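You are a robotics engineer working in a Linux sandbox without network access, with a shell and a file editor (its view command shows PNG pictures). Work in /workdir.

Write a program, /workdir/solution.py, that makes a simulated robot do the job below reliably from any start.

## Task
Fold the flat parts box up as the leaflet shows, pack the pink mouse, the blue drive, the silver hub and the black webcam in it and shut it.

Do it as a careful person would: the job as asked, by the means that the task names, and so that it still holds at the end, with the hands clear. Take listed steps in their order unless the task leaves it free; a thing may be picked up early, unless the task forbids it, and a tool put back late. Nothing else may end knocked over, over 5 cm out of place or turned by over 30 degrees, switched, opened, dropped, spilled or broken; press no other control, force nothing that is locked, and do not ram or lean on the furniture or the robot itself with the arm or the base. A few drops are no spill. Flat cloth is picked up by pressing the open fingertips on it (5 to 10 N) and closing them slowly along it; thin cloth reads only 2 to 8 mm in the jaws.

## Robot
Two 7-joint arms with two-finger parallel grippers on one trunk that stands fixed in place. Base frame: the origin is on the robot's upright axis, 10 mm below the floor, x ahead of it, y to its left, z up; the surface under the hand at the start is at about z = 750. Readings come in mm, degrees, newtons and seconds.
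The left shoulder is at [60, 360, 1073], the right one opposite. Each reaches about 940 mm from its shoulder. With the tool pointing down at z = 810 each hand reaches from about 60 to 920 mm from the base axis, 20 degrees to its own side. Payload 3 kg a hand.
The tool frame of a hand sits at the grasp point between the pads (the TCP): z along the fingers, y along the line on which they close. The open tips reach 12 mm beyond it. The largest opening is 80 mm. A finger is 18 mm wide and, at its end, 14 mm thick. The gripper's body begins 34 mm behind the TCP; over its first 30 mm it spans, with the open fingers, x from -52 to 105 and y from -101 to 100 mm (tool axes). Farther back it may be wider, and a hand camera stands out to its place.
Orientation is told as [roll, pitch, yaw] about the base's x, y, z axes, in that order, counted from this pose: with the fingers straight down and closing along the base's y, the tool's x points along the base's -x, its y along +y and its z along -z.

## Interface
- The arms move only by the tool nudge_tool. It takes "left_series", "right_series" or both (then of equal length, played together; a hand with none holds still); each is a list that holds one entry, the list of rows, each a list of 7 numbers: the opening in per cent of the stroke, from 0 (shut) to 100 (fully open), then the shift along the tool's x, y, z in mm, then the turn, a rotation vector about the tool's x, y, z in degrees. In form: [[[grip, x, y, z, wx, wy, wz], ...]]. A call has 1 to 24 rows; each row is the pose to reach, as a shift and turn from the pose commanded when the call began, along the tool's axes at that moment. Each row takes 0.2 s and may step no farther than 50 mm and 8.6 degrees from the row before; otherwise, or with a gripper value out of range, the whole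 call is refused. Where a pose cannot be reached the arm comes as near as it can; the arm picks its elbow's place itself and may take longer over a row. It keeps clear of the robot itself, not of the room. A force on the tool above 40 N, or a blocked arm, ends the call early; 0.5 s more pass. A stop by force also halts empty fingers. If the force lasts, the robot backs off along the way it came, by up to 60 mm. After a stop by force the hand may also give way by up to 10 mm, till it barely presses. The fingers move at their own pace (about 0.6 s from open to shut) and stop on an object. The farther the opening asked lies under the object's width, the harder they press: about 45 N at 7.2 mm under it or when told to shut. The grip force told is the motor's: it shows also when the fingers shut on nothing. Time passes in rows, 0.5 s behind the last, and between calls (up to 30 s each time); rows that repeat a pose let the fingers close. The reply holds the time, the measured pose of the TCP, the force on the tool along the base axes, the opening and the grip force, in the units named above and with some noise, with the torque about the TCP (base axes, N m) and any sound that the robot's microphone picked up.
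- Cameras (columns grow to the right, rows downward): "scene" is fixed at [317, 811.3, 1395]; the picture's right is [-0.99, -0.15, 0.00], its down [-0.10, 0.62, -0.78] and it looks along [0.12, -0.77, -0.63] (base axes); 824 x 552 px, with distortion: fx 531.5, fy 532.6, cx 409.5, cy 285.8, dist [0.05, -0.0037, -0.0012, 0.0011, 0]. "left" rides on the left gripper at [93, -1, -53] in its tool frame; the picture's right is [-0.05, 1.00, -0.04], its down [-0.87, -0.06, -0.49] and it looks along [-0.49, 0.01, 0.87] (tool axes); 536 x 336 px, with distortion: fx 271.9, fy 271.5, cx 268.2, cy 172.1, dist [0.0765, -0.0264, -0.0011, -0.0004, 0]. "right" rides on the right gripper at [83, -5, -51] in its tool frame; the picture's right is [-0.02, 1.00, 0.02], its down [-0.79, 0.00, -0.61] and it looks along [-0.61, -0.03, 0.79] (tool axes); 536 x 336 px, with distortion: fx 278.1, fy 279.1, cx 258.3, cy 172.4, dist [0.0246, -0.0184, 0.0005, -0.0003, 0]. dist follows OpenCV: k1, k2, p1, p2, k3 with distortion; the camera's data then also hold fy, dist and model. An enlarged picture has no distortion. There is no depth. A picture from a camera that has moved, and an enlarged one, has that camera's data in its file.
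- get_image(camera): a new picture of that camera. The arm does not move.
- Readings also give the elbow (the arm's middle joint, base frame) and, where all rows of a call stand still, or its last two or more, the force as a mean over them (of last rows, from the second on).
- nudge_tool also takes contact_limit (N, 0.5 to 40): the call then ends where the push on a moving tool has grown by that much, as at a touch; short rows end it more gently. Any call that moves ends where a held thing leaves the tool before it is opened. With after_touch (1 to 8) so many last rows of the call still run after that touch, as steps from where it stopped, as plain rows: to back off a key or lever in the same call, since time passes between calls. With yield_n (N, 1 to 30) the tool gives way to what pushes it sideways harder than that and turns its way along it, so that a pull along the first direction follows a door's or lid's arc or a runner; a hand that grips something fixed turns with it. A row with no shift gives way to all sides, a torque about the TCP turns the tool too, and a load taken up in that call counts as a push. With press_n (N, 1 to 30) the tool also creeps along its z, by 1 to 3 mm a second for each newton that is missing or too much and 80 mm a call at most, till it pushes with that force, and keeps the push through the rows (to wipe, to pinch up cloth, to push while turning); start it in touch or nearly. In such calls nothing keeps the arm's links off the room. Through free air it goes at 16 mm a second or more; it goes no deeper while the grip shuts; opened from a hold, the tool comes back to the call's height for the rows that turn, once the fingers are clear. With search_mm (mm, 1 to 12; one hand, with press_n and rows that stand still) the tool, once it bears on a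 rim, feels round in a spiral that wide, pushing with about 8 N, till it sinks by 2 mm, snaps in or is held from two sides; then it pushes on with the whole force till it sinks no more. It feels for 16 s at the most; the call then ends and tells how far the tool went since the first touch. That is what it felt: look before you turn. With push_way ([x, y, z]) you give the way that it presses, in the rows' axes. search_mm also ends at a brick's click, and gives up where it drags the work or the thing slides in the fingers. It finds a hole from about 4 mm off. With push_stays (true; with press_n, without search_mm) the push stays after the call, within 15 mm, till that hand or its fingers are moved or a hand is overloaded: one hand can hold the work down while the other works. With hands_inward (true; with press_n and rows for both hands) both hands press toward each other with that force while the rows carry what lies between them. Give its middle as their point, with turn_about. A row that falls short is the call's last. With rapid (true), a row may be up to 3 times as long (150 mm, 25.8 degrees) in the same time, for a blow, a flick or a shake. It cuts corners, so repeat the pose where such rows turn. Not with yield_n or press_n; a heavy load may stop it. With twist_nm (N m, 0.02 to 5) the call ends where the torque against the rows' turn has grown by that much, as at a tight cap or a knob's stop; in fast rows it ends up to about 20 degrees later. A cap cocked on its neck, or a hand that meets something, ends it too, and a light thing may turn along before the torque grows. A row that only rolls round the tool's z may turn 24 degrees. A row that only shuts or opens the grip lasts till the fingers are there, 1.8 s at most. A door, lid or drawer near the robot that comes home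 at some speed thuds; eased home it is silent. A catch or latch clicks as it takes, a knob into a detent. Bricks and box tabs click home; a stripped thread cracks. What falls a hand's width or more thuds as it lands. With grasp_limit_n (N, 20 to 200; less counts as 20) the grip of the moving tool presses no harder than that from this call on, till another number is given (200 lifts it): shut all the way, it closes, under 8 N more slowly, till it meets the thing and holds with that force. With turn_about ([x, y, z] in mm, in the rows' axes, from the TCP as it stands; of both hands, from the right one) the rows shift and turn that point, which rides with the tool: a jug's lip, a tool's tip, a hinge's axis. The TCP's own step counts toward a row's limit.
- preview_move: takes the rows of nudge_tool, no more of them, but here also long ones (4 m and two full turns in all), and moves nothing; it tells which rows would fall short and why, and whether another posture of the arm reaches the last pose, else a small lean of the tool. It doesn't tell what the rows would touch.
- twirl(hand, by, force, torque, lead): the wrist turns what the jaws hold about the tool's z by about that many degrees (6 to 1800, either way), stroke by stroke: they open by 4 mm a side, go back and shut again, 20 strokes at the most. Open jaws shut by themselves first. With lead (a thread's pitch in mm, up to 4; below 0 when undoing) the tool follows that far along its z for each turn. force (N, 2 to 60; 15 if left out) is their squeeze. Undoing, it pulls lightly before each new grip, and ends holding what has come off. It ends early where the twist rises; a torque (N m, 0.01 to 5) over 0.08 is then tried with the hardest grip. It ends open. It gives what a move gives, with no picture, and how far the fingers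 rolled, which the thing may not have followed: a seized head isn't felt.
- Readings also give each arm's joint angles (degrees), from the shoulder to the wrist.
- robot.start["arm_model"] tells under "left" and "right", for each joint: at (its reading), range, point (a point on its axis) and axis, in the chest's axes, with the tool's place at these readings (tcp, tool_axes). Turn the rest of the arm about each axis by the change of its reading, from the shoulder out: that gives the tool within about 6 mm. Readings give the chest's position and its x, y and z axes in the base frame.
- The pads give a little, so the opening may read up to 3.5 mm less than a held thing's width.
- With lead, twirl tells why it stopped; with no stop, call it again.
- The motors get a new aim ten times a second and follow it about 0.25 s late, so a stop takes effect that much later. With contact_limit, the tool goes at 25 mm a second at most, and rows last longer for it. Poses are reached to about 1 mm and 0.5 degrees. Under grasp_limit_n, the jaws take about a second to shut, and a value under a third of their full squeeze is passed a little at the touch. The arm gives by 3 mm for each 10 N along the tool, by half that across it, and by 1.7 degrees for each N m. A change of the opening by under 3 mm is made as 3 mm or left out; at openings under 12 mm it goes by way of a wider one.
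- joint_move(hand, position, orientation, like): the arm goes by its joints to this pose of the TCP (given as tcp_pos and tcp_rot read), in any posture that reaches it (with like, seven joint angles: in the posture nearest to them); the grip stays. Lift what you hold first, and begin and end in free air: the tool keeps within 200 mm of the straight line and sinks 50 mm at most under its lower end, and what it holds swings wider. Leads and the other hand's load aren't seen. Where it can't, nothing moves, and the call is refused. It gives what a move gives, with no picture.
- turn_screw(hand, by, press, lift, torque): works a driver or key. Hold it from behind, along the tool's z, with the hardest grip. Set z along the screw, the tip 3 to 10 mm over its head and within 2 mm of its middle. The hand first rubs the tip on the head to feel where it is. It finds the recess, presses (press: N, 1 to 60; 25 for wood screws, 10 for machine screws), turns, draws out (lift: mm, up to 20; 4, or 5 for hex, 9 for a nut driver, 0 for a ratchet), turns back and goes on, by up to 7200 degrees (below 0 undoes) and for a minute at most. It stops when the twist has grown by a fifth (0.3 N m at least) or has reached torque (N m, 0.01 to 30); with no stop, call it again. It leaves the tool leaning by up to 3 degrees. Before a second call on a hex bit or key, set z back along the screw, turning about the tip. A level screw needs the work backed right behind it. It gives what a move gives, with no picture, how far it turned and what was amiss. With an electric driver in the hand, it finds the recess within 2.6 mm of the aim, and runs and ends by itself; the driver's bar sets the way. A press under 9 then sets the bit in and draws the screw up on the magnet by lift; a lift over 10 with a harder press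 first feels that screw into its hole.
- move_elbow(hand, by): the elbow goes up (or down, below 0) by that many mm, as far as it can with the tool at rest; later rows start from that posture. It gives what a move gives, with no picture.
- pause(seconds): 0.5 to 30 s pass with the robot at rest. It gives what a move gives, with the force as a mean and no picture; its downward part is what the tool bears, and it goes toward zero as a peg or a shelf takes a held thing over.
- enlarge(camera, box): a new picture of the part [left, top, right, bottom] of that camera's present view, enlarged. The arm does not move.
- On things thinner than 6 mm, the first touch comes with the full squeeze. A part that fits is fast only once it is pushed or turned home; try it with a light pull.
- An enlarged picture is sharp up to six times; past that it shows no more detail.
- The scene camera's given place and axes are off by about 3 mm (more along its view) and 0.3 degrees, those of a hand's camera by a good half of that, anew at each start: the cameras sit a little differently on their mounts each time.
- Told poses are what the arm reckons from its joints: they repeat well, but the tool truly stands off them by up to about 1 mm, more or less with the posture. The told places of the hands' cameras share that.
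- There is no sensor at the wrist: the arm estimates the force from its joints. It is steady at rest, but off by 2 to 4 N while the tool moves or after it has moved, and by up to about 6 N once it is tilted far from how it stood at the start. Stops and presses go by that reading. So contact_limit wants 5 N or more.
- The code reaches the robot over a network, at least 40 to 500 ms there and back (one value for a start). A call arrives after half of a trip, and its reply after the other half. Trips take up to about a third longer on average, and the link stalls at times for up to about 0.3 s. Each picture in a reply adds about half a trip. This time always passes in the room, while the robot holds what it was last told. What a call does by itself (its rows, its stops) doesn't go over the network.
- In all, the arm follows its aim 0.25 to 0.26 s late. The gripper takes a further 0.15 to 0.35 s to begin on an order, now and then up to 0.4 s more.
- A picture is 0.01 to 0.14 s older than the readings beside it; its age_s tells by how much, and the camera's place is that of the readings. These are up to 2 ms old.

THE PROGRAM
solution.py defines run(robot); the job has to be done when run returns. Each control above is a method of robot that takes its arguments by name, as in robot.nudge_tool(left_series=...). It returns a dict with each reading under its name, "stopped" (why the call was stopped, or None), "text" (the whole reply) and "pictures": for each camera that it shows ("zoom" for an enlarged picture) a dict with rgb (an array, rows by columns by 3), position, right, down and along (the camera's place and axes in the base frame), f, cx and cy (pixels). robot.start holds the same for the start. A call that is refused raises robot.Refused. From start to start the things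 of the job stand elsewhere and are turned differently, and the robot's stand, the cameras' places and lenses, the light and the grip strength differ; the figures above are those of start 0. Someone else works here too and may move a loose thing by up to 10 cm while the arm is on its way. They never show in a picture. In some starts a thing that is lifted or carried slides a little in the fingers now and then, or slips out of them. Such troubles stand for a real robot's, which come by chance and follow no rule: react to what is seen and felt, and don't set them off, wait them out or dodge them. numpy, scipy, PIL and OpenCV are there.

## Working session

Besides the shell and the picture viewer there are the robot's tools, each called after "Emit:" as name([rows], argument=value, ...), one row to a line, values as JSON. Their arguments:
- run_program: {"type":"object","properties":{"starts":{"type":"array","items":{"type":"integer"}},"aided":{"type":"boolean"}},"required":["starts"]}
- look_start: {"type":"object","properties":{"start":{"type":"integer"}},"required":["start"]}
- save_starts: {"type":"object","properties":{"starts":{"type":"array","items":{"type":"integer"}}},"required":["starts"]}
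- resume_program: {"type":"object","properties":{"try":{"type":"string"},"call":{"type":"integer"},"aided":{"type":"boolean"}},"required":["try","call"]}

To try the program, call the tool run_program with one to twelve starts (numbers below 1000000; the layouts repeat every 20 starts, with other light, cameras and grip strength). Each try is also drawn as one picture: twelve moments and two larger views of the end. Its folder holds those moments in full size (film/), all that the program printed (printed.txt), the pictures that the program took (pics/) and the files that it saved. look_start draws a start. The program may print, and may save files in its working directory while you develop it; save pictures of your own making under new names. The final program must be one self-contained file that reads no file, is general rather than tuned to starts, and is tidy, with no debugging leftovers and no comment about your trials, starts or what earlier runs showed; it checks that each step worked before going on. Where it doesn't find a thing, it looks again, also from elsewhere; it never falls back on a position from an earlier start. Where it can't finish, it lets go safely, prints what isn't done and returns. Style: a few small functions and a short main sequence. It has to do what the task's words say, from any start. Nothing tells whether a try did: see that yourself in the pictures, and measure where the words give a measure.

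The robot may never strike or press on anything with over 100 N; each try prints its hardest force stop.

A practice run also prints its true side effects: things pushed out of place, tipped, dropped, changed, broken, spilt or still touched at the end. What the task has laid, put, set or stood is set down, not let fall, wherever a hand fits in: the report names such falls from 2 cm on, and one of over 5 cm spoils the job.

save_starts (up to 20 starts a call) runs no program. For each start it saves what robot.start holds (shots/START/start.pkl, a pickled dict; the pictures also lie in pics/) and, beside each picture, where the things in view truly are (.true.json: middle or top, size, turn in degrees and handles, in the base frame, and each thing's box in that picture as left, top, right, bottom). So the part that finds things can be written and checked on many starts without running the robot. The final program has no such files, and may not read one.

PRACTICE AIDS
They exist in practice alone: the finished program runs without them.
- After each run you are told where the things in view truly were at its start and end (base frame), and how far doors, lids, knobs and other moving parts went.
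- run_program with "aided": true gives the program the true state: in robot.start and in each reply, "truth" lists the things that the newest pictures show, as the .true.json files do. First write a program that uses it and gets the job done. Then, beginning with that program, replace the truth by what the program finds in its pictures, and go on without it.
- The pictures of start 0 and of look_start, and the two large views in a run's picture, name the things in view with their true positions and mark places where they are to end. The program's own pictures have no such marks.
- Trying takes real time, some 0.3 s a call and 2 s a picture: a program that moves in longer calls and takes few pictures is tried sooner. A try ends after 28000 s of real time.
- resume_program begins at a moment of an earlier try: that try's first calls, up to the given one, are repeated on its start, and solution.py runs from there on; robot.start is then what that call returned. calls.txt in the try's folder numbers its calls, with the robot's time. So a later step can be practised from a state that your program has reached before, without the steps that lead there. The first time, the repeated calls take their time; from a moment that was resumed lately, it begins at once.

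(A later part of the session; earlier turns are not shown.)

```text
truly, parts that move: flat parts box left side turns from 90 (shut) to 0 (open) degrees: 0 at the start, 0 to 159.5 on the way, 89.9 at the end; flat parts box left back ear turns from 90 (shut) to 0 (open) degrees: 0 at the start, -68.8 to 151.1 on the way, 89.4 at the end; flat parts box back wall turns from 90 (shut) to 0 (open) degrees: -0 at the start, -1.4 to 90.6 on the way, 87.4 at the end; flat parts box left front ear turns from 90 (shut) to 0 (open) degrees: -0 at the start, -65.9 to 170.3 on the way, 89.6 at the end; flat parts box front wall turns from 90 (shut) to 0 (open) degrees: -0 at the start, -0.4 to 90.7 on the way, 89.4 at the end; flat parts box left lid wing turns from 90 (shut) to 0 (open) degrees: 0 at the start, 0 to 170.5 on the way, 93.4 at the end; flat parts box wall top turns from 90 (shut) to 0 (open) degrees: -0 at the start, -0 to 98.3 on the way, 86.6 at the end; flat parts box lid turns from 90 (shut) to 0 (open) degrees: -0 at the start, -2.5 to 95.1 on the way, 95.1 at the end
raise left side failed: the right arm stopped in row 3 (left hand): the force on the tool passed its limit at 40 N (the readings are from after the stop); the commanded pose is now the measured one
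The box is folded, packed and shut.

start 205: the program ran to its end; ended at 1534 s after 722 calls; force stops 0; side effects: none; picture: runs/130_start205/film.png
truly, at the start (base frame, mm): flat parts box middle [512.0, 245.0, 739.0], turned -13.0 degrees; pink mouse middle [396.0, -223.0, 754.0], turned 66.0 degrees; flat parts box inside top [512.0, 247.0, 741.0], turned -13.0 degrees; blue drive middle [602.0, -51.0, 746.0], turned 83.0 degrees; silver hub middle [564.0, -283.0, 747.0], turned -108.0 degrees; black webcam middle [495.0, -42.0, 750.0], turned -64.0 degrees; flat parts box right side middle [633.0, 218.0, 739.0], turned to 0.0 degrees (shut 90.0, open 0.0); flat parts box front wall middle [489.0, 143.0, 739.0], turned to -0.0 degrees (shut 90.0, open 0.0); flat parts box wall top middle [484.0, 118.0, 739.0], turned to -0.0 degrees (shut 90.0, open 0.0); flat parts box right front ear middle [610.0, 114.0, 739.0], turned to -0.0 degrees (shut 90.0, open 0.0); flat parts box inner wall middle [478.0, 93.0, 739.0], turned to 0.0 degrees (shut 90.0, open 0.0); flat parts box back wall middle [535.0, 347.0, 739.0], turned to -0.0 degrees (shut 90.0, open 0.0); flat parts box right back ear middle [656.0, 319.0, 739.0], turned to 0.0 degrees (shut 90.0, open 0.0); flat parts box left side middle [391.0, 272.0, 739.0], turned to -0.0 degrees (shut 90.0, open 0.0); flat parts box left front ear middle [368.0, 168.0, 739.0], turned to -0.0 degrees (shut 90.0, open 0.0); flat parts box left back ear middle [414.0, 373.0, 739.0], turned to 0.0 degrees (shut 90.0, open 0.0)
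truly, at the end (base frame, mm): flat parts box inside top [537.0, 147.0, 741.0], turned -13.0 degrees; flat parts box back wall middle [554.0, 226.0, 762.0], turned to 87.4 degrees (shut 90.0, open 0.0); flat parts box left lid wing middle [444.0, 171.0, 764.0], turned to 96.1 degrees (shut 90.0, open 0.0); flat parts box left side middle [437.0, 168.0, 762.0], turned to 90.6 degrees (shut 90.0, open 0.0)
truly, parts that move: flat parts box right side turns from 90 (shut) to 0 (open) degrees: 0 at the start, 0 to 161.8 on the way, 90.2 at the end; flat parts box front wall turns from 90 (shut) to 0 (open) degrees: -0 at the start, -0.3 to 90.9 on the way, 89.4 at the end; flat parts box wall top turns from 90 (shut) to 0 (open) degrees: -0 at the start, -0 to 98.5 on the way, 87.4 at the end; flat parts box right front ear turns from 90 (shut) to 0 (open) degrees: -0 at the start, -76.2 to 151.2 on the way, 89.6 at the end; flat parts box inner wall turns from 90 (shut) to 0 (open) degrees: 0 at the start, 0 to 109.9 on the way, 91.7 at the end; flat parts box back wall turns from 90 (shut) to 0 (open) degrees: -0 at the start, -1.5 to 90.6 on the way, 87.4 at the end; flat parts box right back ear turns from 90 (shut) to 0 (open) degrees: 0 at the start, -76.8 to 171.6 on the way, 89.4 at the end; flat parts box left side turns from 90 (shut) to 0 (open) degrees: -0 at the start, -0 to 159.9 on the way, 90.6 at the end
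put in: silver hub failed: the silver hub is not in the fingers
The box is folded, packed and shut.

start 207: the program ran to its end; ended at 1571 s after 852 calls; force stops 3, the hardest at 40 N; side effects: none; picture: runs/130_start207/film.png
truly, at the start (base frame, mm): flat parts box middle [435.0, 172.0, 733.0], turned 6.0 degrees; pink mouse middle [452.0, -118.0, 746.0], turned 38.0 degrees; flat parts box inside top [435.0, 173.0, 734.0], turned 6.0 degrees; blue drive middle [638.0, -223.0, 739.0], turned 153.0 degrees; silver hub middle [618.0, -53.0, 740.0], turned -163.0 degrees; black webcam middle [361.0, -118.0, 745.0], turned 58.0 degrees; flat parts box right side middle [558.0, 184.0, 733.0], turned to 0.0 degrees (shut 90.0, open 0.0); box leaflet middle [795.0, 184.0, 864.0], turned -86.0 degrees; flat parts box right back ear middle [548.0, 287.0, 733.0], turned to 0.0 degrees (shut 90.0, open 0.0); flat parts box right front ear middle [569.0, 78.0, 733.0], turned to -0.0 degrees (shut 90.0, open 0.0); flat parts box back wall middle [424.0, 275.0, 733.0], turned to -0.0 degrees (shut 90.0, open 0.0); flat parts box front wall middle [445.0, 68.0, 733.0], turned to -0.0 degrees (shut 90.0, open 0.0); flat parts box right lid wing middle [528.0, 388.0, 733.0], turned to 0.0 degrees (shut 90.0, open 0.0); flat parts box wall top middle [448.0, 42.0, 733.0], turned to -0.0 degrees (shut 90.0, open 0.0); flat parts box inner wall middle [451.0, 17.0, 733.0], turned to 0.0 degrees (shut 90.0, open 0.0); flat parts box lid middle [414.0, 374.0, 733.0], turned to 0.0 degrees (shut 90.0, open 0.0)
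truly, at the end (base frame, mm): flat parts box inside top [463.0, 248.0, 734.0], turned -3.0 degrees; flat parts box back wall middle [467.0, 329.0, 755.0], turned to 87.4 degrees (shut 90.0, open 0.0); flat parts box lid middle [463.0, 253.0, 774.0], turned to 95.1 degrees (shut 90.0, open 0.0); flat parts box left lid wing middle [367.0, 257.0, 757.0], turned to 92.7 degrees (shut 90.0, open 0.0); flat parts box left side middle [361.0, 252.0, 755.0], turned to 90.0 degrees (shut 90.0, open 0.0); flat parts box right side middle [564.0, 240.0, 755.0], turned to 90.2 degrees (shut 90.0, open 0.0); flat parts box wall top middle [458.0, 168.0, 778.0], turned to 86.4 degrees (shut 90.0, open 0.0); flat parts box lid flap middle [458.0, 176.0, 753.0], turned to 84.4 degrees (shut 90.0, open 0.0); flat parts box inner wall middle [458.0, 172.0, 756.0], turned to 92.7 degrees (shut 90.0, open 0.0); flat parts box front wall middle [458.0, 164.0, 755.0], turned to 89.4 degrees (shut 90.0, open 0.0)
truly, parts that move: flat parts box right side turns from 90 (shut) to 0 (open) degrees: 0 at the start, 0 to 161.9 on the way, 90.2 at the end; flat parts box right back ear turns from 90 (shut) to 0 (open) degrees: 0 at the start, -76.5 to 170.7 on the way, 89.4 at the end; flat parts box right front ear turns from 90 (shut) to 0 (open) degrees: -0 at the start, -76.1 to 149.2 on the way, 89.6 at the end; flat parts box back wall turns from 90 (shut) to 0 (open) degrees: -0 at the start, -1.5 to 90.6 on the way, 87.4 at the end; flat parts box front wall turns from 90 (shut) to 0 (open) degrees: -0 at the start, -0.2 to 90.7 on the way, 89.4 at the end; flat parts box right lid wing turns from 90 (shut) to 0 (open) degrees: 0 at the start, 0 to 171.5 on the way, 93 at the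 end; flat parts box wall top turns from 90 (shut) to 0 (open) degrees: -0 at the start, -0 to 98.2 on the way, 86.4 at the end; flat parts box inner wall turns from 90 (shut) to 0 (open) degrees: 0 at the start, 0 to 108.8 on the way, 92.7 at the end
raise left side failed: the left side's edge slips off
raise left side failed: the right arm stopped in row 4 (left hand): the force on the tool passed its limit at 40 N (the readings are from after the stop); the commanded pose is now the measured one
raise left side failed: the right arm stopped in row 5 (left hand): the force on the tool passed its limit at 40 N (the readings are from after the stop); the commanded pose is now the measured one
flatten side: left side failed: the right arm stopped in row 7 (right hand): the force on the tool passed its limit at 40 N (the readings are from after the stop); the commanded pose is now the measured one
put in: pink mouse failed: the pink mouse is not in the fingers
The box is folded, packed and shut.

start 209: the program ran to its end; ended at 1633 s after 753 calls; force stops 0; side effects: none; picture: runs/130_start209/film.png
truly, at the start (base frame, mm): flat parts box middle [434.0, 261.0, 733.0], turned 21.0 degrees; pink mouse middle [483.0, -56.0, 747.0], turned 158.0 degrees; flat parts box inside top [434.0, 263.0, 734.0], turned 21.0 degrees; blue drive middle [576.0, -207.0, 739.0], turned -40.0 degrees; silver hub middle [363.0, -105.0, 740.0], turned 102.0 degrees; black webcam middle [345.0, 20.0, 745.0], turned 89.0 degrees; flat parts box right side middle [550.0, 306.0, 733.0], turned to 0.0 degrees (shut 90.0, open 0.0); flat parts box right front ear middle [588.0, 206.0, 733.0], turned to -0.0 degrees (shut 90.0, open 0.0); flat parts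 box right back ear middle [513.0, 402.0, 733.0], turned to 0.0 degrees (shut 90.0, open 0.0); flat parts box front wall middle [471.0, 164.0, 733.0], turned to -0.0 degrees (shut 90.0, open 0.0); flat parts box back wall middle [397.0, 359.0, 733.0], turned to -0.0 degrees (shut 90.0, open 0.0); flat parts box wall top middle [481.0, 140.0, 733.0], turned to -0.0 degrees (shut 90.0, open 0.0); flat parts box inner wall middle [490.0, 116.0, 733.0], turned to 0.0 degrees (shut 90.0, open 0.0); box leaflet middle [775.0, 163.0, 864.0], turned -82.0 degrees; flat parts box left side middle [318.0, 217.0, 733.0], turned to 0.0 degrees (shut 90.0, open 0.0); flat parts box right lid wing middle [468.0, 495.0, 733.0], turned to 0.0 degrees (shut 90.0, open 0.0)
truly, at the end (base frame, mm): flat parts box inside top [437.0, 257.0, 734.0], turned -11.0 degrees; flat parts box back wall middle [452.0, 336.0, 755.0], turned to 87.4 degrees (shut 90.0, open 0.0); flat parts box left back ear middle [377.0, 346.0, 755.0], turned to 89.4 degrees (shut 90.0, open 0.0); flat parts box lid middle [438.0, 262.0, 774.0], turned to 95.1 degrees (shut 90.0, open 0.0); flat parts box left lid wing middle [344.0, 278.0, 757.0], turned to 95.8 degrees (shut 90.0, open 0.0); flat parts box left side middle [337.0, 274.0, 755.0], turned to 90.4 degrees (shut 90.0, open 0.0); flat parts box right side middle [536.0, 236.0, 755.0], turned to 90.2 degrees (shut 90.0, open 0.0); flat parts box wall top middle [422.0, 178.0, 778.0], turned to 86.8 degrees (shut 90.0, open 0.0); flat parts box lid flap middle [423.0, 186.0, 753.0], turned to 84.5 degrees (shut 90.0, open 0.0); flat parts box inner wall middle [422.0, 182.0, 756.0], turned to 92.3 degrees (shut 90.0, open 0.0); flat parts box front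 wall middle [421.0, 175.0, 755.0], turned to 89.4 degrees (shut 90.0, open 0.0)
truly, parts that move: flat parts box right side turns from 90 (shut) to 0 (open) degrees: 0 at the start, 0 to 162.4 on the way, 90.2 at the end; flat parts box right front ear turns from 90 (shut) to 0 (open) degrees: -0 at the start, -77.4 to 150.7 on the way, 89.6 at the end; flat parts box right back ear turns from 90 (shut) to 0 (open) degrees: 0 at the start, -77.8 to 170.3 on the way, 89.4 at the end; flat parts box front wall turns from 90 (shut) to 0 (open) degrees: -0 at the start, -0.3 to 90.8 on the way, 89.4 at the end; flat parts box back wall turns from 90 (shut) to 0 (open) degrees: -0 at the start, -1.4 to 90.6 on the way, 87.4 at the end; flat parts box wall top turns from 90 (shut) to 0 (open) degrees: -0 at the start, -0 to 98.2 on the way, 86.8 at the end; flat parts box inner wall turns from 90 (shut) to 0 (open) degrees: 0 at the start, 0 to 106.7 on the way, 92.3 at the end; flat parts box left side turns from 90 (shut) to 0 (open) degrees: 0 at the start, 0 to 159.6 on the way, 90.4 at the end
fold ear: left back ear failed: no hand finds room
fold ear: right back ear failed: no hand finds room
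The box is folded, packed and shut.

start 214: the program ran to its end; ended at 1389 s after 745 calls; force stops 0; side effects: none; picture: runs/130_start214/film.png
truly, at the start (base frame, mm): flat parts box middle [458.0, 160.0, 745.0], turned -8.0 degrees; pink mouse middle [379.0, -285.0, 759.0], turned -151.0 degrees; flat parts box inside top [459.0, 162.0, 746.0], turned -8.0 degrees; blue drive middle [465.0, -179.0, 752.0], turned 73.0 degrees; silver hub middle [340.0, -162.0, 752.0], turned 83.0 degrees; black webcam middle [654.0, -156.0, 756.0], turned 142.0 degrees; flat parts box right side middle [581.0, 143.0, 745.0], turned to 0.0 degrees (shut 90.0, open 0.0); flat parts box right front ear middle [566.0, 37.0, 745.0], turned to -0.0 degrees (shut 90.0, open 0.0); box leaflet middle [772.0, 241.0, 876.0], turned -85.0 degrees; flat parts box right back ear middle [596.0, 246.0, 745.0], turned to 0.0 degrees (shut 90.0, open 0.0); flat parts box front wall middle [444.0, 57.0, 745.0], turned to -0.0 degrees (shut 90.0, open 0.0); flat parts box wall top middle [440.0, 31.0, 745.0], turned to -0.0 degrees (shut 90.0, open 0.0); flat parts box back wall middle [473.0, 264.0, 745.0], turned to -0.0 degrees (shut 90.0, open 0.0); flat parts box inner wall middle [437.0, 6.0, 745.0], turned to 0.0 degrees (shut 90.0, open 0.0); flat parts box right lid wing middle [600.0, 349.0, 745.0], turned to 0.0 degrees (shut 90.0, open 0.0); flat parts box left side middle [335.0, 178.0, 745.0], turned to 0.0 degrees (shut 90.0, open 0.0)
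truly, at the end (base frame, mm): flat parts box inside top [440.0, 295.0, 746.0], turned -4.0 degrees; flat parts box back wall middle [445.0, 376.0, 768.0], turned to 87.4 degrees (shut 90.0, open 0.0); flat parts box lid middle [441.0, 300.0, 787.0], turned to 95.1 degrees (shut 90.0, open 0.0); flat parts box left lid wing middle [345.0, 304.0, 769.0], turned to 94.2 degrees (shut 90.0, open 0.0); flat parts box left side middle [339.0, 300.0, 768.0], turned to 90.2 degrees (shut 90.0, open 0.0); flat parts box right side middle [541.0, 287.0, 768.0], turned to 90.2 degrees (shut 90.0, open 0.0); flat parts box wall top middle [435.0, 215.0, 790.0], turned to 87.1 degrees (shut 90.0, open 0.0); flat parts box lid flap middle [436.0, 223.0, 765.0], turned to 84.5 degrees (shut 90.0, open 0.0); flat parts box inner wall middle [435.0, 219.0, 768.0], turned to 92.0 degrees (shut 90.0, open 0.0); flat parts box front wall middle [435.0, 211.0, 768.0], turned to 89.4 degrees (shut 90.0, open 0.0)
truly, parts that move: flat parts box right side turns from 90 (shut) to 0 (open) degrees: 0 at the start, 0 to 161.8 on the way, 90.2 at the end; flat parts box right front ear turns from 90 (shut) to 0 (open) degrees: -0 at the start, -72.9 to 151.1 on the way, 89.6 at the end; flat parts box right back ear turns from 90 (shut) to 0 (open) degrees: 0 at the start, -73.1 to 169.2 on the way, 89.4 at the end; flat parts box front wall turns from 90 (shut) to 0 (open) degrees: -0 at the start, -0.1 to 90.7 on the way, 89.4 at the end; flat parts box wall top turns from 90 (shut) to 0 (open) degrees: -0 at the start, -0 to 98.5 on the way, 87.1 at the end; flat parts box back wall turns from 90 (shut) to 0 (open) degrees: -0 at the start, -1.4 to 90.6 on the way, 87.4 at the end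; flat parts box inner wall turns from 90 (shut) to 0 (open) degrees: 0 at the start, 0 to 108.9 on the way, 92 at the end; flat parts box right lid wing turns from 90 (shut) to 0 (open) degrees: 0 at the start, 0 to 171.1 on the way, 92.9 at the end
fold ear: right back ear failed: no hand finds room
The box is folded, packed and shut.

start 217: the program ran to its end; ended at 1498 s after 699 calls; force stops 0; side effects: none; picture: runs/130_start217/film.png
truly, at the start (base frame, mm): flat parts box middle [518.0, 16.0, 740.0], turned -23.0 degrees; pink mouse middle [631.0, -185.0, 754.0], turned 101.0 degrees; flat parts box inside top [519.0, 18.0, 742.0], turned -23.0 degrees; blue drive middle [373.0, -176.0, 747.0], turned -147.0 degrees; silver hub middle [588.0, -366.0, 747.0], turned -155.0 degrees; black webcam middle [405.0, -311.0, 752.0], turned -49.0 degrees; flat parts box right back ear middle [673.0, 64.0, 740.0], turned to 0.0 degrees (shut 90.0, open 0.0); flat parts box right side middle [633.0, -32.0, 740.0], turned to 0.0 degrees (shut 90.0, open 0.0); flat parts box back wall middle [559.0, 113.0, 740.0], turned to -0.0 degrees (shut 90.0, open 0.0); flat parts box right lid wing middle [703.0, 162.0, 740.0], turned to 0.0 degrees (shut 90.0, open 0.0); flat parts box lid middle [597.0, 204.0, 740.0], turned to 0.0 degrees (shut 90.0, open 0.0); flat parts box right front ear middle [591.0, -130.0, 740.0], turned to -0.0 degrees (shut 90.0, open 0.0); flat parts box front wall middle [478.0, -80.0, 740.0], turned to -0.0 degrees (shut 90.0, open 0.0); flat parts box left back ear middle [444.0, 160.0, 740.0], turned to 0.0 degrees (shut 90.0, open 0.0); flat parts box wall top middle [468.0, -104.0, 740.0], turned to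 -0.0 degrees (shut 90.0, open 0.0); flat parts box left side middle [404.0, 64.0, 740.0], turned to 0.0 degrees (shut 90.0, open 0.0)
truly, at the end (base frame, mm): flat parts box inside top [533.0, 133.0, 742.0], turned -12.0 degrees; flat parts box back wall middle [549.0, 213.0, 763.0], turned to 87.4 degrees (shut 90.0, open 0.0)
truly, parts that move: flat parts box right back ear turns from 90 (shut) to 0 (open) degrees: 0 at the start, -41.5 to 170 on the way, 89.4 at the end; flat parts box right side turns from 90 (shut) to 0 (open) degrees: 0 at the start, 0 to 152.8 on the way, 90.2 at the end; flat parts box back wall turns from 90 (shut) to 0 (open) degrees: -0 at the start, -1.5 to 90.6 on the way, 87.4 at the end; flat parts box right lid wing turns from 90 (shut) to 0 (open) degrees: 0 at the start, 0 to 171.5 on the way, 95.6 at the end; flat parts box lid turns from 90 (shut) to 0 (open) degrees: 0 at the start, -2.3 to 95.1 on the way, 95.1 at the end; flat parts box right front ear turns from 90 (shut) to 0 (open) degrees: -0 at the start, -41.1 to 152.3 on the way, 89.6 at the end; flat parts box front wall turns from 90 (shut) to 0 (open) degrees: -0 at the start, -0.5 to 90.9 on the way, 89.4 at the end; flat parts box left back ear turns from 90 (shut) to 0 (open) degrees: 0 at the start, -71.7 to 151.6 on the way, 89.4 at the end
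The box is folded, packed and shut.

start 204: the program ran to its end; ended at 1295 s after 683 calls; force stops 0; side effects: none; picture: runs/130_start204/film.png
truly, at the start (base frame, mm): flat parts box middle [688.0, 201.0, 740.0], turned -8.0 degrees; pink mouse middle [567.0, -206.0, 755.0], turned 26.0 degrees; flat parts box inside top [688.0, 202.0, 742.0], turned -8.0 degrees; blue drive middle [813.0, -132.0, 747.0], turned 157.0 degrees; silver hub middle [558.0, -102.0, 748.0], turned -19.0 degrees; black webcam middle [678.0, -19.0, 751.0], turned -13.0 degrees; flat parts box left side middle [565.0, 218.0, 740.0], turned to 0.0 degrees (shut 90.0, open 0.0); flat parts box left front ear middle [550.0, 112.0, 740.0], turned to -0.0 degrees (shut 90.0, open 0.0); flat parts box left back ear middle [580.0, 321.0, 740.0], turned to 0.0 degrees (shut 90.0, open 0.0); flat parts box front wall middle [673.0, 97.0, 740.0], turned to -0.0 degrees (shut 90.0, open 0.0); flat parts box back wall middle [703.0, 304.0, 740.0], turned to -0.0 degrees (shut 90.0, open 0.0); flat parts box wall top middle [669.0, 72.0, 740.0], turned to -0.0 degrees (shut 90.0, open 0.0); flat parts box inner wall middle [666.0, 47.0, 740.0], turned to 0.0 degrees (shut 90.0, open 0.0); flat parts box left lid wing middle [604.0, 421.0, 740.0], turned to 0.0 degrees (shut 90.0, open 0.0); flat parts box lid middle [717.0, 402.0, 740.0], turned to 0.0 degrees (shut 90.0, open 0.0); flat parts box right side middle [811.0, 183.0, 740.0], turned to 0.0 degrees (shut 90.0, open 0.0)
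truly, at the end (base frame, mm): flat parts box inside top [612.0, 126.0, 742.0], turned 0.0 degrees; flat parts box back wall middle [613.0, 207.0, 763.0], turned to 87.4 degrees (shut 90.0, open 0.0)
truly, parts that move: flat parts box left side turns from 90 (shut) to 0 (open) degrees: 0 at the start, 0 to 160.2 on the way, 90.1 at the end; flat parts box left front ear turns from 90 (shut) to 0 (open) degrees: -0 at the start, -68.5 to 169.8 on the way, 89.6 at the end; flat parts box left back ear turns from 90 (shut) to 0 (open) degrees: 0 at the start, -71.4 to 152.5 on the way, 89.4 at the end; flat parts box front wall turns from 90 (shut) to 0 (open) degrees: -0 at the start, -0.1 to 90.6 on the way, 89.4 at the end; flat parts box back wall turns from 90 (shut) to 0 (open) degrees: -0 at the start, -1.4 to 90.6 on the way, 87.4 at the end; flat parts box wall top turns from 90 (shut) to 0 (open) degrees: -0 at the start, -0 to 98.4 on the way, 91 at the end; flat parts box inner wall turns from 90 (shut) to 0 (open) degrees: 0 at the start, 0 to 109 on the way, 88.1 at the end; flat parts box left lid wing turns from 90 (shut) to 0 (open) degrees: 0 at the start, 0 to 170.9 on the way, 92.6 at the end
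The box is folded, packed and shut.

start 206: the program ran to its end; ended at 1224 s after 695 calls; force stops 0; side effects: none; picture: runs/130_start206/film.png
truly, at the start (base frame, mm): flat parts box middle [587.0, 218.0, 747.0], turned -11.0 degrees; pink mouse middle [399.0, -247.0, 760.0], turned 4.0 degrees; flat parts box inside top [587.0, 220.0, 749.0], turned -11.0 degrees; blue drive middle [555.0, -117.0, 754.0], turned -115.0 degrees; silver hub middle [470.0, -36.0, 755.0], turned -119.0 degrees; black webcam middle [652.0, -151.0, 759.0], turned -47.0 degrees; flat parts box back wall middle [608.0, 320.0, 747.0], turned to -0.0 degrees (shut 90.0, open 0.0); flat parts box left side middle [465.0, 242.0, 747.0], turned to 0.0 degrees (shut 90.0, open 0.0); flat parts box left back ear middle [486.0, 344.0, 747.0], turned to 0.0 degrees (shut 90.0, open 0.0); flat parts box front wall middle [567.0, 116.0, 747.0], turned to -0.0 degrees (shut 90.0, open 0.0); flat parts box left front ear middle [444.0, 138.0, 747.0], turned to -0.0 degrees (shut 90.0, open 0.0); flat parts box wall top middle [561.0, 90.0, 747.0], turned to -0.0 degrees (shut 90.0, open 0.0); flat parts box right side middle [709.0, 193.0, 747.0], turned to 0.0 degrees (shut 90.0, open 0.0); flat parts box right back ear middle [729.0, 295.0, 747.0], turned to 0.0 degrees (shut 90.0, open 0.0); flat parts box inner wall middle [556.0, 65.0, 747.0], turned to 0.0 degrees (shut 90.0, open 0.0); flat parts box lid middle [627.0, 417.0, 747.0], turned to 0.0 degrees (shut 90.0, open 0.0)
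truly, at the end (base frame, mm): flat parts box inside top [540.0, 153.0, 749.0], turned -12.0 degrees; flat parts box left back ear middle [481.0, 244.0, 770.0], turned to 89.4 degrees (shut 90.0, open 0.0); flat parts box back wall middle [557.0, 232.0, 770.0], turned to 87.4 degrees (shut 90.0, open 0.0); flat parts box left lid wing middle [447.0, 175.0, 772.0], turned to 93.3 degrees (shut 90.0, open 0.0); flat parts box left side middle [441.0, 172.0, 770.0], turned to 90.1 degrees (shut 90.0, open 0.0)
truly, parts that move: flat parts box back wall turns from 90 (shut) to 0 (open) degrees: -0 at the start, -1.5 to 90.6 on the way, 87.4 at the end; flat parts box left side turns from 90 (shut) to 0 (open) degrees: 0 at the start, 0 to 160.1 on the way, 90.1 at the end; flat parts box left back ear turns from 90 (shut) to 0 (open) degrees: 0 at the start, -71 to 151.1 on the way, 89.4 at the end; flat parts box front wall turns from 90 (shut) to 0 (open) degrees: -0 at the start, -0.1 to 90.7 on the way, 89.4 at the end; flat parts box left front ear turns from 90 (shut) to 0 (open) degrees: -0 at the start, -67.2 to 169.5 on the way, 89.6 at the end; flat parts box wall top turns from 90 (shut) to 0 (open) degrees: -0 at the start, -0 to 98.4 on the way, 86.3 at the end; flat parts box right side turns from 90 (shut) to 0 (open) degrees: 0 at the start, 0 to 162 on the way, 90.1 at the end; flat parts box right back ear turns from 90 (shut) to 0 (open) degrees: 0 at the start, -75.3 to 170.8 on the way, 89.4 at the end
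The box is folded, packed and shut.

start 208: the program ran to its end; ended at 1326 s after 722 calls; force stops 0; side effects: none; picture: runs/130_start208/film.png
truly, at the start (base frame, mm): flat parts box middle [523.0, 68.0, 740.0], turned -2.0 degrees; pink mouse middle [435.0, -171.0, 755.0], turned -10.0 degrees; flat parts box inside top [523.0, 70.0, 741.0], turned -2.0 degrees; blue drive middle [351.0, -318.0, 747.0], turned -82.0 degrees; silver hub middle [607.0, -319.0, 747.0], turned 142.0 degrees; black webcam middle [309.0, -136.0, 752.0], turned -48.0 degrees; flat parts box left side middle [399.0, 72.0, 740.0], turned to 0.0 degrees (shut 90.0, open 0.0); flat parts box front wall middle [519.0, -36.0, 740.0], turned to -0.0 degrees (shut 90.0, open 0.0); flat parts box back wall middle [527.0, 172.0, 740.0], turned to -0.0 degrees (shut 90.0, open 0.0); flat parts box left front ear middle [395.0, -34.0, 740.0], turned to -0.0 degrees (shut 90.0, open 0.0); flat parts box wall top middle [518.0, -62.0, 740.0], turned to -0.0 degrees (shut 90.0, open 0.0); flat parts box left back ear middle [403.0, 176.0, 740.0], turned to 0.0 degrees (shut 90.0, open 0.0); flat parts box inner wall middle [517.0, -87.0, 740.0], turned to 0.0 degrees (shut 90.0, open 0.0); flat parts box right side middle [647.0, 63.0, 740.0], turned to 0.0 degrees (shut 90.0, open 0.0); flat parts box right front ear middle [643.0, -43.0, 740.0], turned to -0.0 degrees (shut 90.0, open 0.0); flat parts box right back ear middle [650.0, 167.0, 740.0], turned to 0.0 degrees (shut 90.0, open 0.0)
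truly, at the end (base frame, mm): flat parts box inside top [517.0, 166.0, 741.0], turned -9.0 degrees; flat parts box back wall middle [530.0, 246.0, 763.0], turned to 87.4 degrees (shut 90.0, open 0.0); flat parts box left lid wing middle [422.0, 185.0, 764.0], turned to 91.6 degrees (shut 90.0, open 0.0); flat parts box left side middle [417.0, 180.0, 763.0], turned to 90.9 degrees (shut 90.0, open 0.0); flat parts box lid middle [518.0, 171.0, 782.0], turned to 95.1 degrees (shut 90.0, open 0.0)
truly, parts that move: flat parts box left side turns from 90 (shut) to 0 (open) degrees: 0 at the start, 0 to 160.4 on the way, 90.9 at the end; flat parts box front wall turns from 90 (shut) to 0 (open) degrees: -0 at the start, -0.1 to 91.1 on the way, 89.4 at the end; flat parts box back wall turns from 90 (shut) to 0 (open) degrees: -0 at the start, -1.4 to 90.6 on the way, 87.4 at the end; flat parts box left front ear turns from 90 (shut) to 0 (open) degrees: -0 at the start, -67.9 to 169.6 on the way, 89.6 at the end; flat parts box wall top turns from 90 (shut) to 0 (open) degrees: -0 at the start, -0 to 98.2 on the way, 85.7 at the end; flat parts box left back ear turns from 90 (shut) to 0 (open) degrees: 0 at the start, -72 to 151.7 on the way, 89.4 at the end; flat parts box inner wall turns from 90 (shut) to 0 (open) degrees: 0 at the start, 0 to 110.5 on the way, 93.4 at the end; flat parts box right side turns from 90 (shut) to 0 (open) degrees: 0 at the start, 0 to 162.1 on the way, 90.2 at the end
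put in: pink mouse failed: the pink mouse is not in the fingers
The box is folded, packed and shut.
```

```bash
cd /workdir && ls runs/130_start204 runs/130_start204/film && ls runs/130_start204/pics | tail -12 && cat dev/inbox.py | head -40
```

```text
runs/130_start204:
calls.txt
film
film.png
pics
printed.txt
solution.py

runs/130_start204/film:
00_0s.png
01_43s.png
02_102s.png
03_144s.png
04_202s.png
05_289s.png
06_448s.png
07_621s.png
08_810s.png
09_947s.png
10_1111s.png
11_1295s.png
678_right.json
678_right.png
680_right.json
680_right.png
682_right.json
682_right.png
684_right.json
684_right.png
737_left.json
737_left.png
739_left.json
739_left.png
"""true places of the things in the box before shutting"""
import sys,glob; A=sys.argv[1:]; sys.argv=sys.argv[:1]
exec(open('/workdir/dev/vis.py').read())
for r in A:
  for f in sorted(glob.glob(f'/workdir/runs/{r}_start*/data.pkl')):
    D=pickle.load(open(f,'rb'))[0]; d=[d for d in D if d['tag'][1] and d['tag'][1].startswith('shut')]
    if not d: continue
    T=d[0]['T']; b=T['flat parts box']; B=Frame(b['centre'],b['yaw']); out=[]
    for n in THINGS:
        t=T[n]; p=B.to_local(t['centre']); a=t['yaw']-B.yaw; sz=t.get('size')
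        c=Frame(p,a).to_base(vec(*product((-.5,.5),(-.5,.5),(0,)))*sz)
        out.append('%s %.0f,%.0f,%.0f a%.0f s%.0fx%.0fx%.0f x%.0f:%.0f'%(short(n),*p,a%180,*sz,c[:,0].min(),c[:,0].max()))
    _print(f.split('/')[-2],' | '.join(out[1:3]))
```

View /workdir/runs/130_start204/film.png

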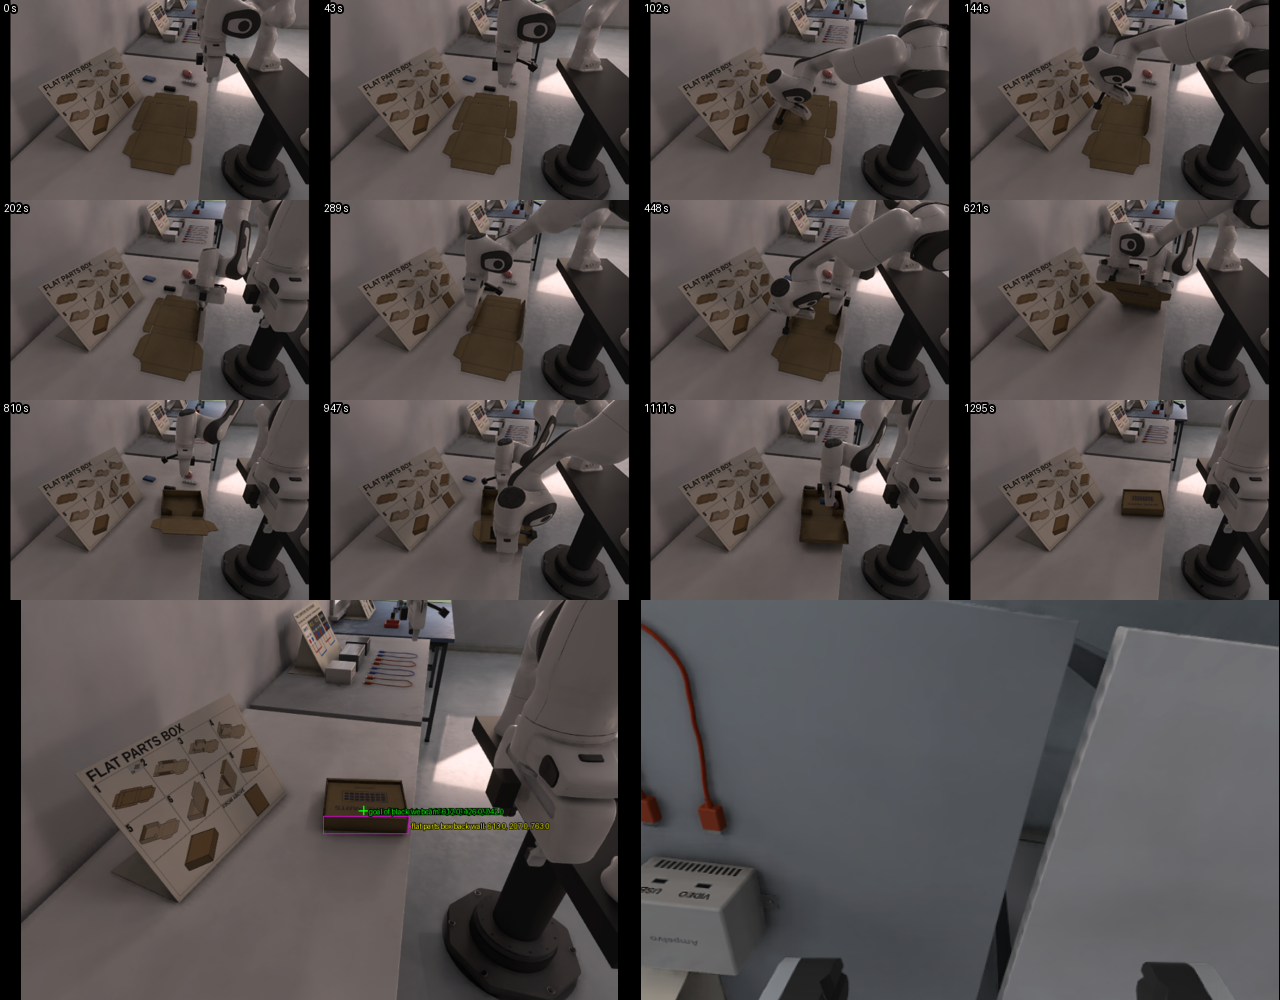

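```bash
cd /workdir && cat > dev/ends.py <<'E'
import sys,glob
from PIL import Image,ImageDraw
r=sys.argv[1]
ds=sorted(glob.glob(f'/workdir/runs/{r}_start*'))
W,H=400,260
for tag in('end','inside','shut'):
    M=Image.new('RGB',(W*4,H*3))
    for i,d in enumerate(ds):
        if tag=='end': f=sorted(glob.glob(d+'/film/*.png'))[-1]
        else:
            ps=sorted(glob.glob(d+'/pics/*.png'),key=lambda p:int(p.split('/')[-1].split('_')[0]))
            n=[int(p.split('/')[-1].split('_')[0]) for p in ps]
            if tag=='shut': f=ps[-1]
            else:
                k=max(j for j in range(len(n)) if n[j]<n[-1]-25); f=ps[k]
        im=Image.open(f).convert('RGB').resize((W,H)); im=im.point(lambda v:255*(v/255)**.7)
        ImageDraw.Draw(im).text((4,4),d.split('start')[-1],fill='yellow'); M.paste(im,(i%4*W,i//4*H))
    M.save(f'/workdir/pics/{tag}_{r}.png')
E
python dev/ends.py 130
```

```text
(no output)
```

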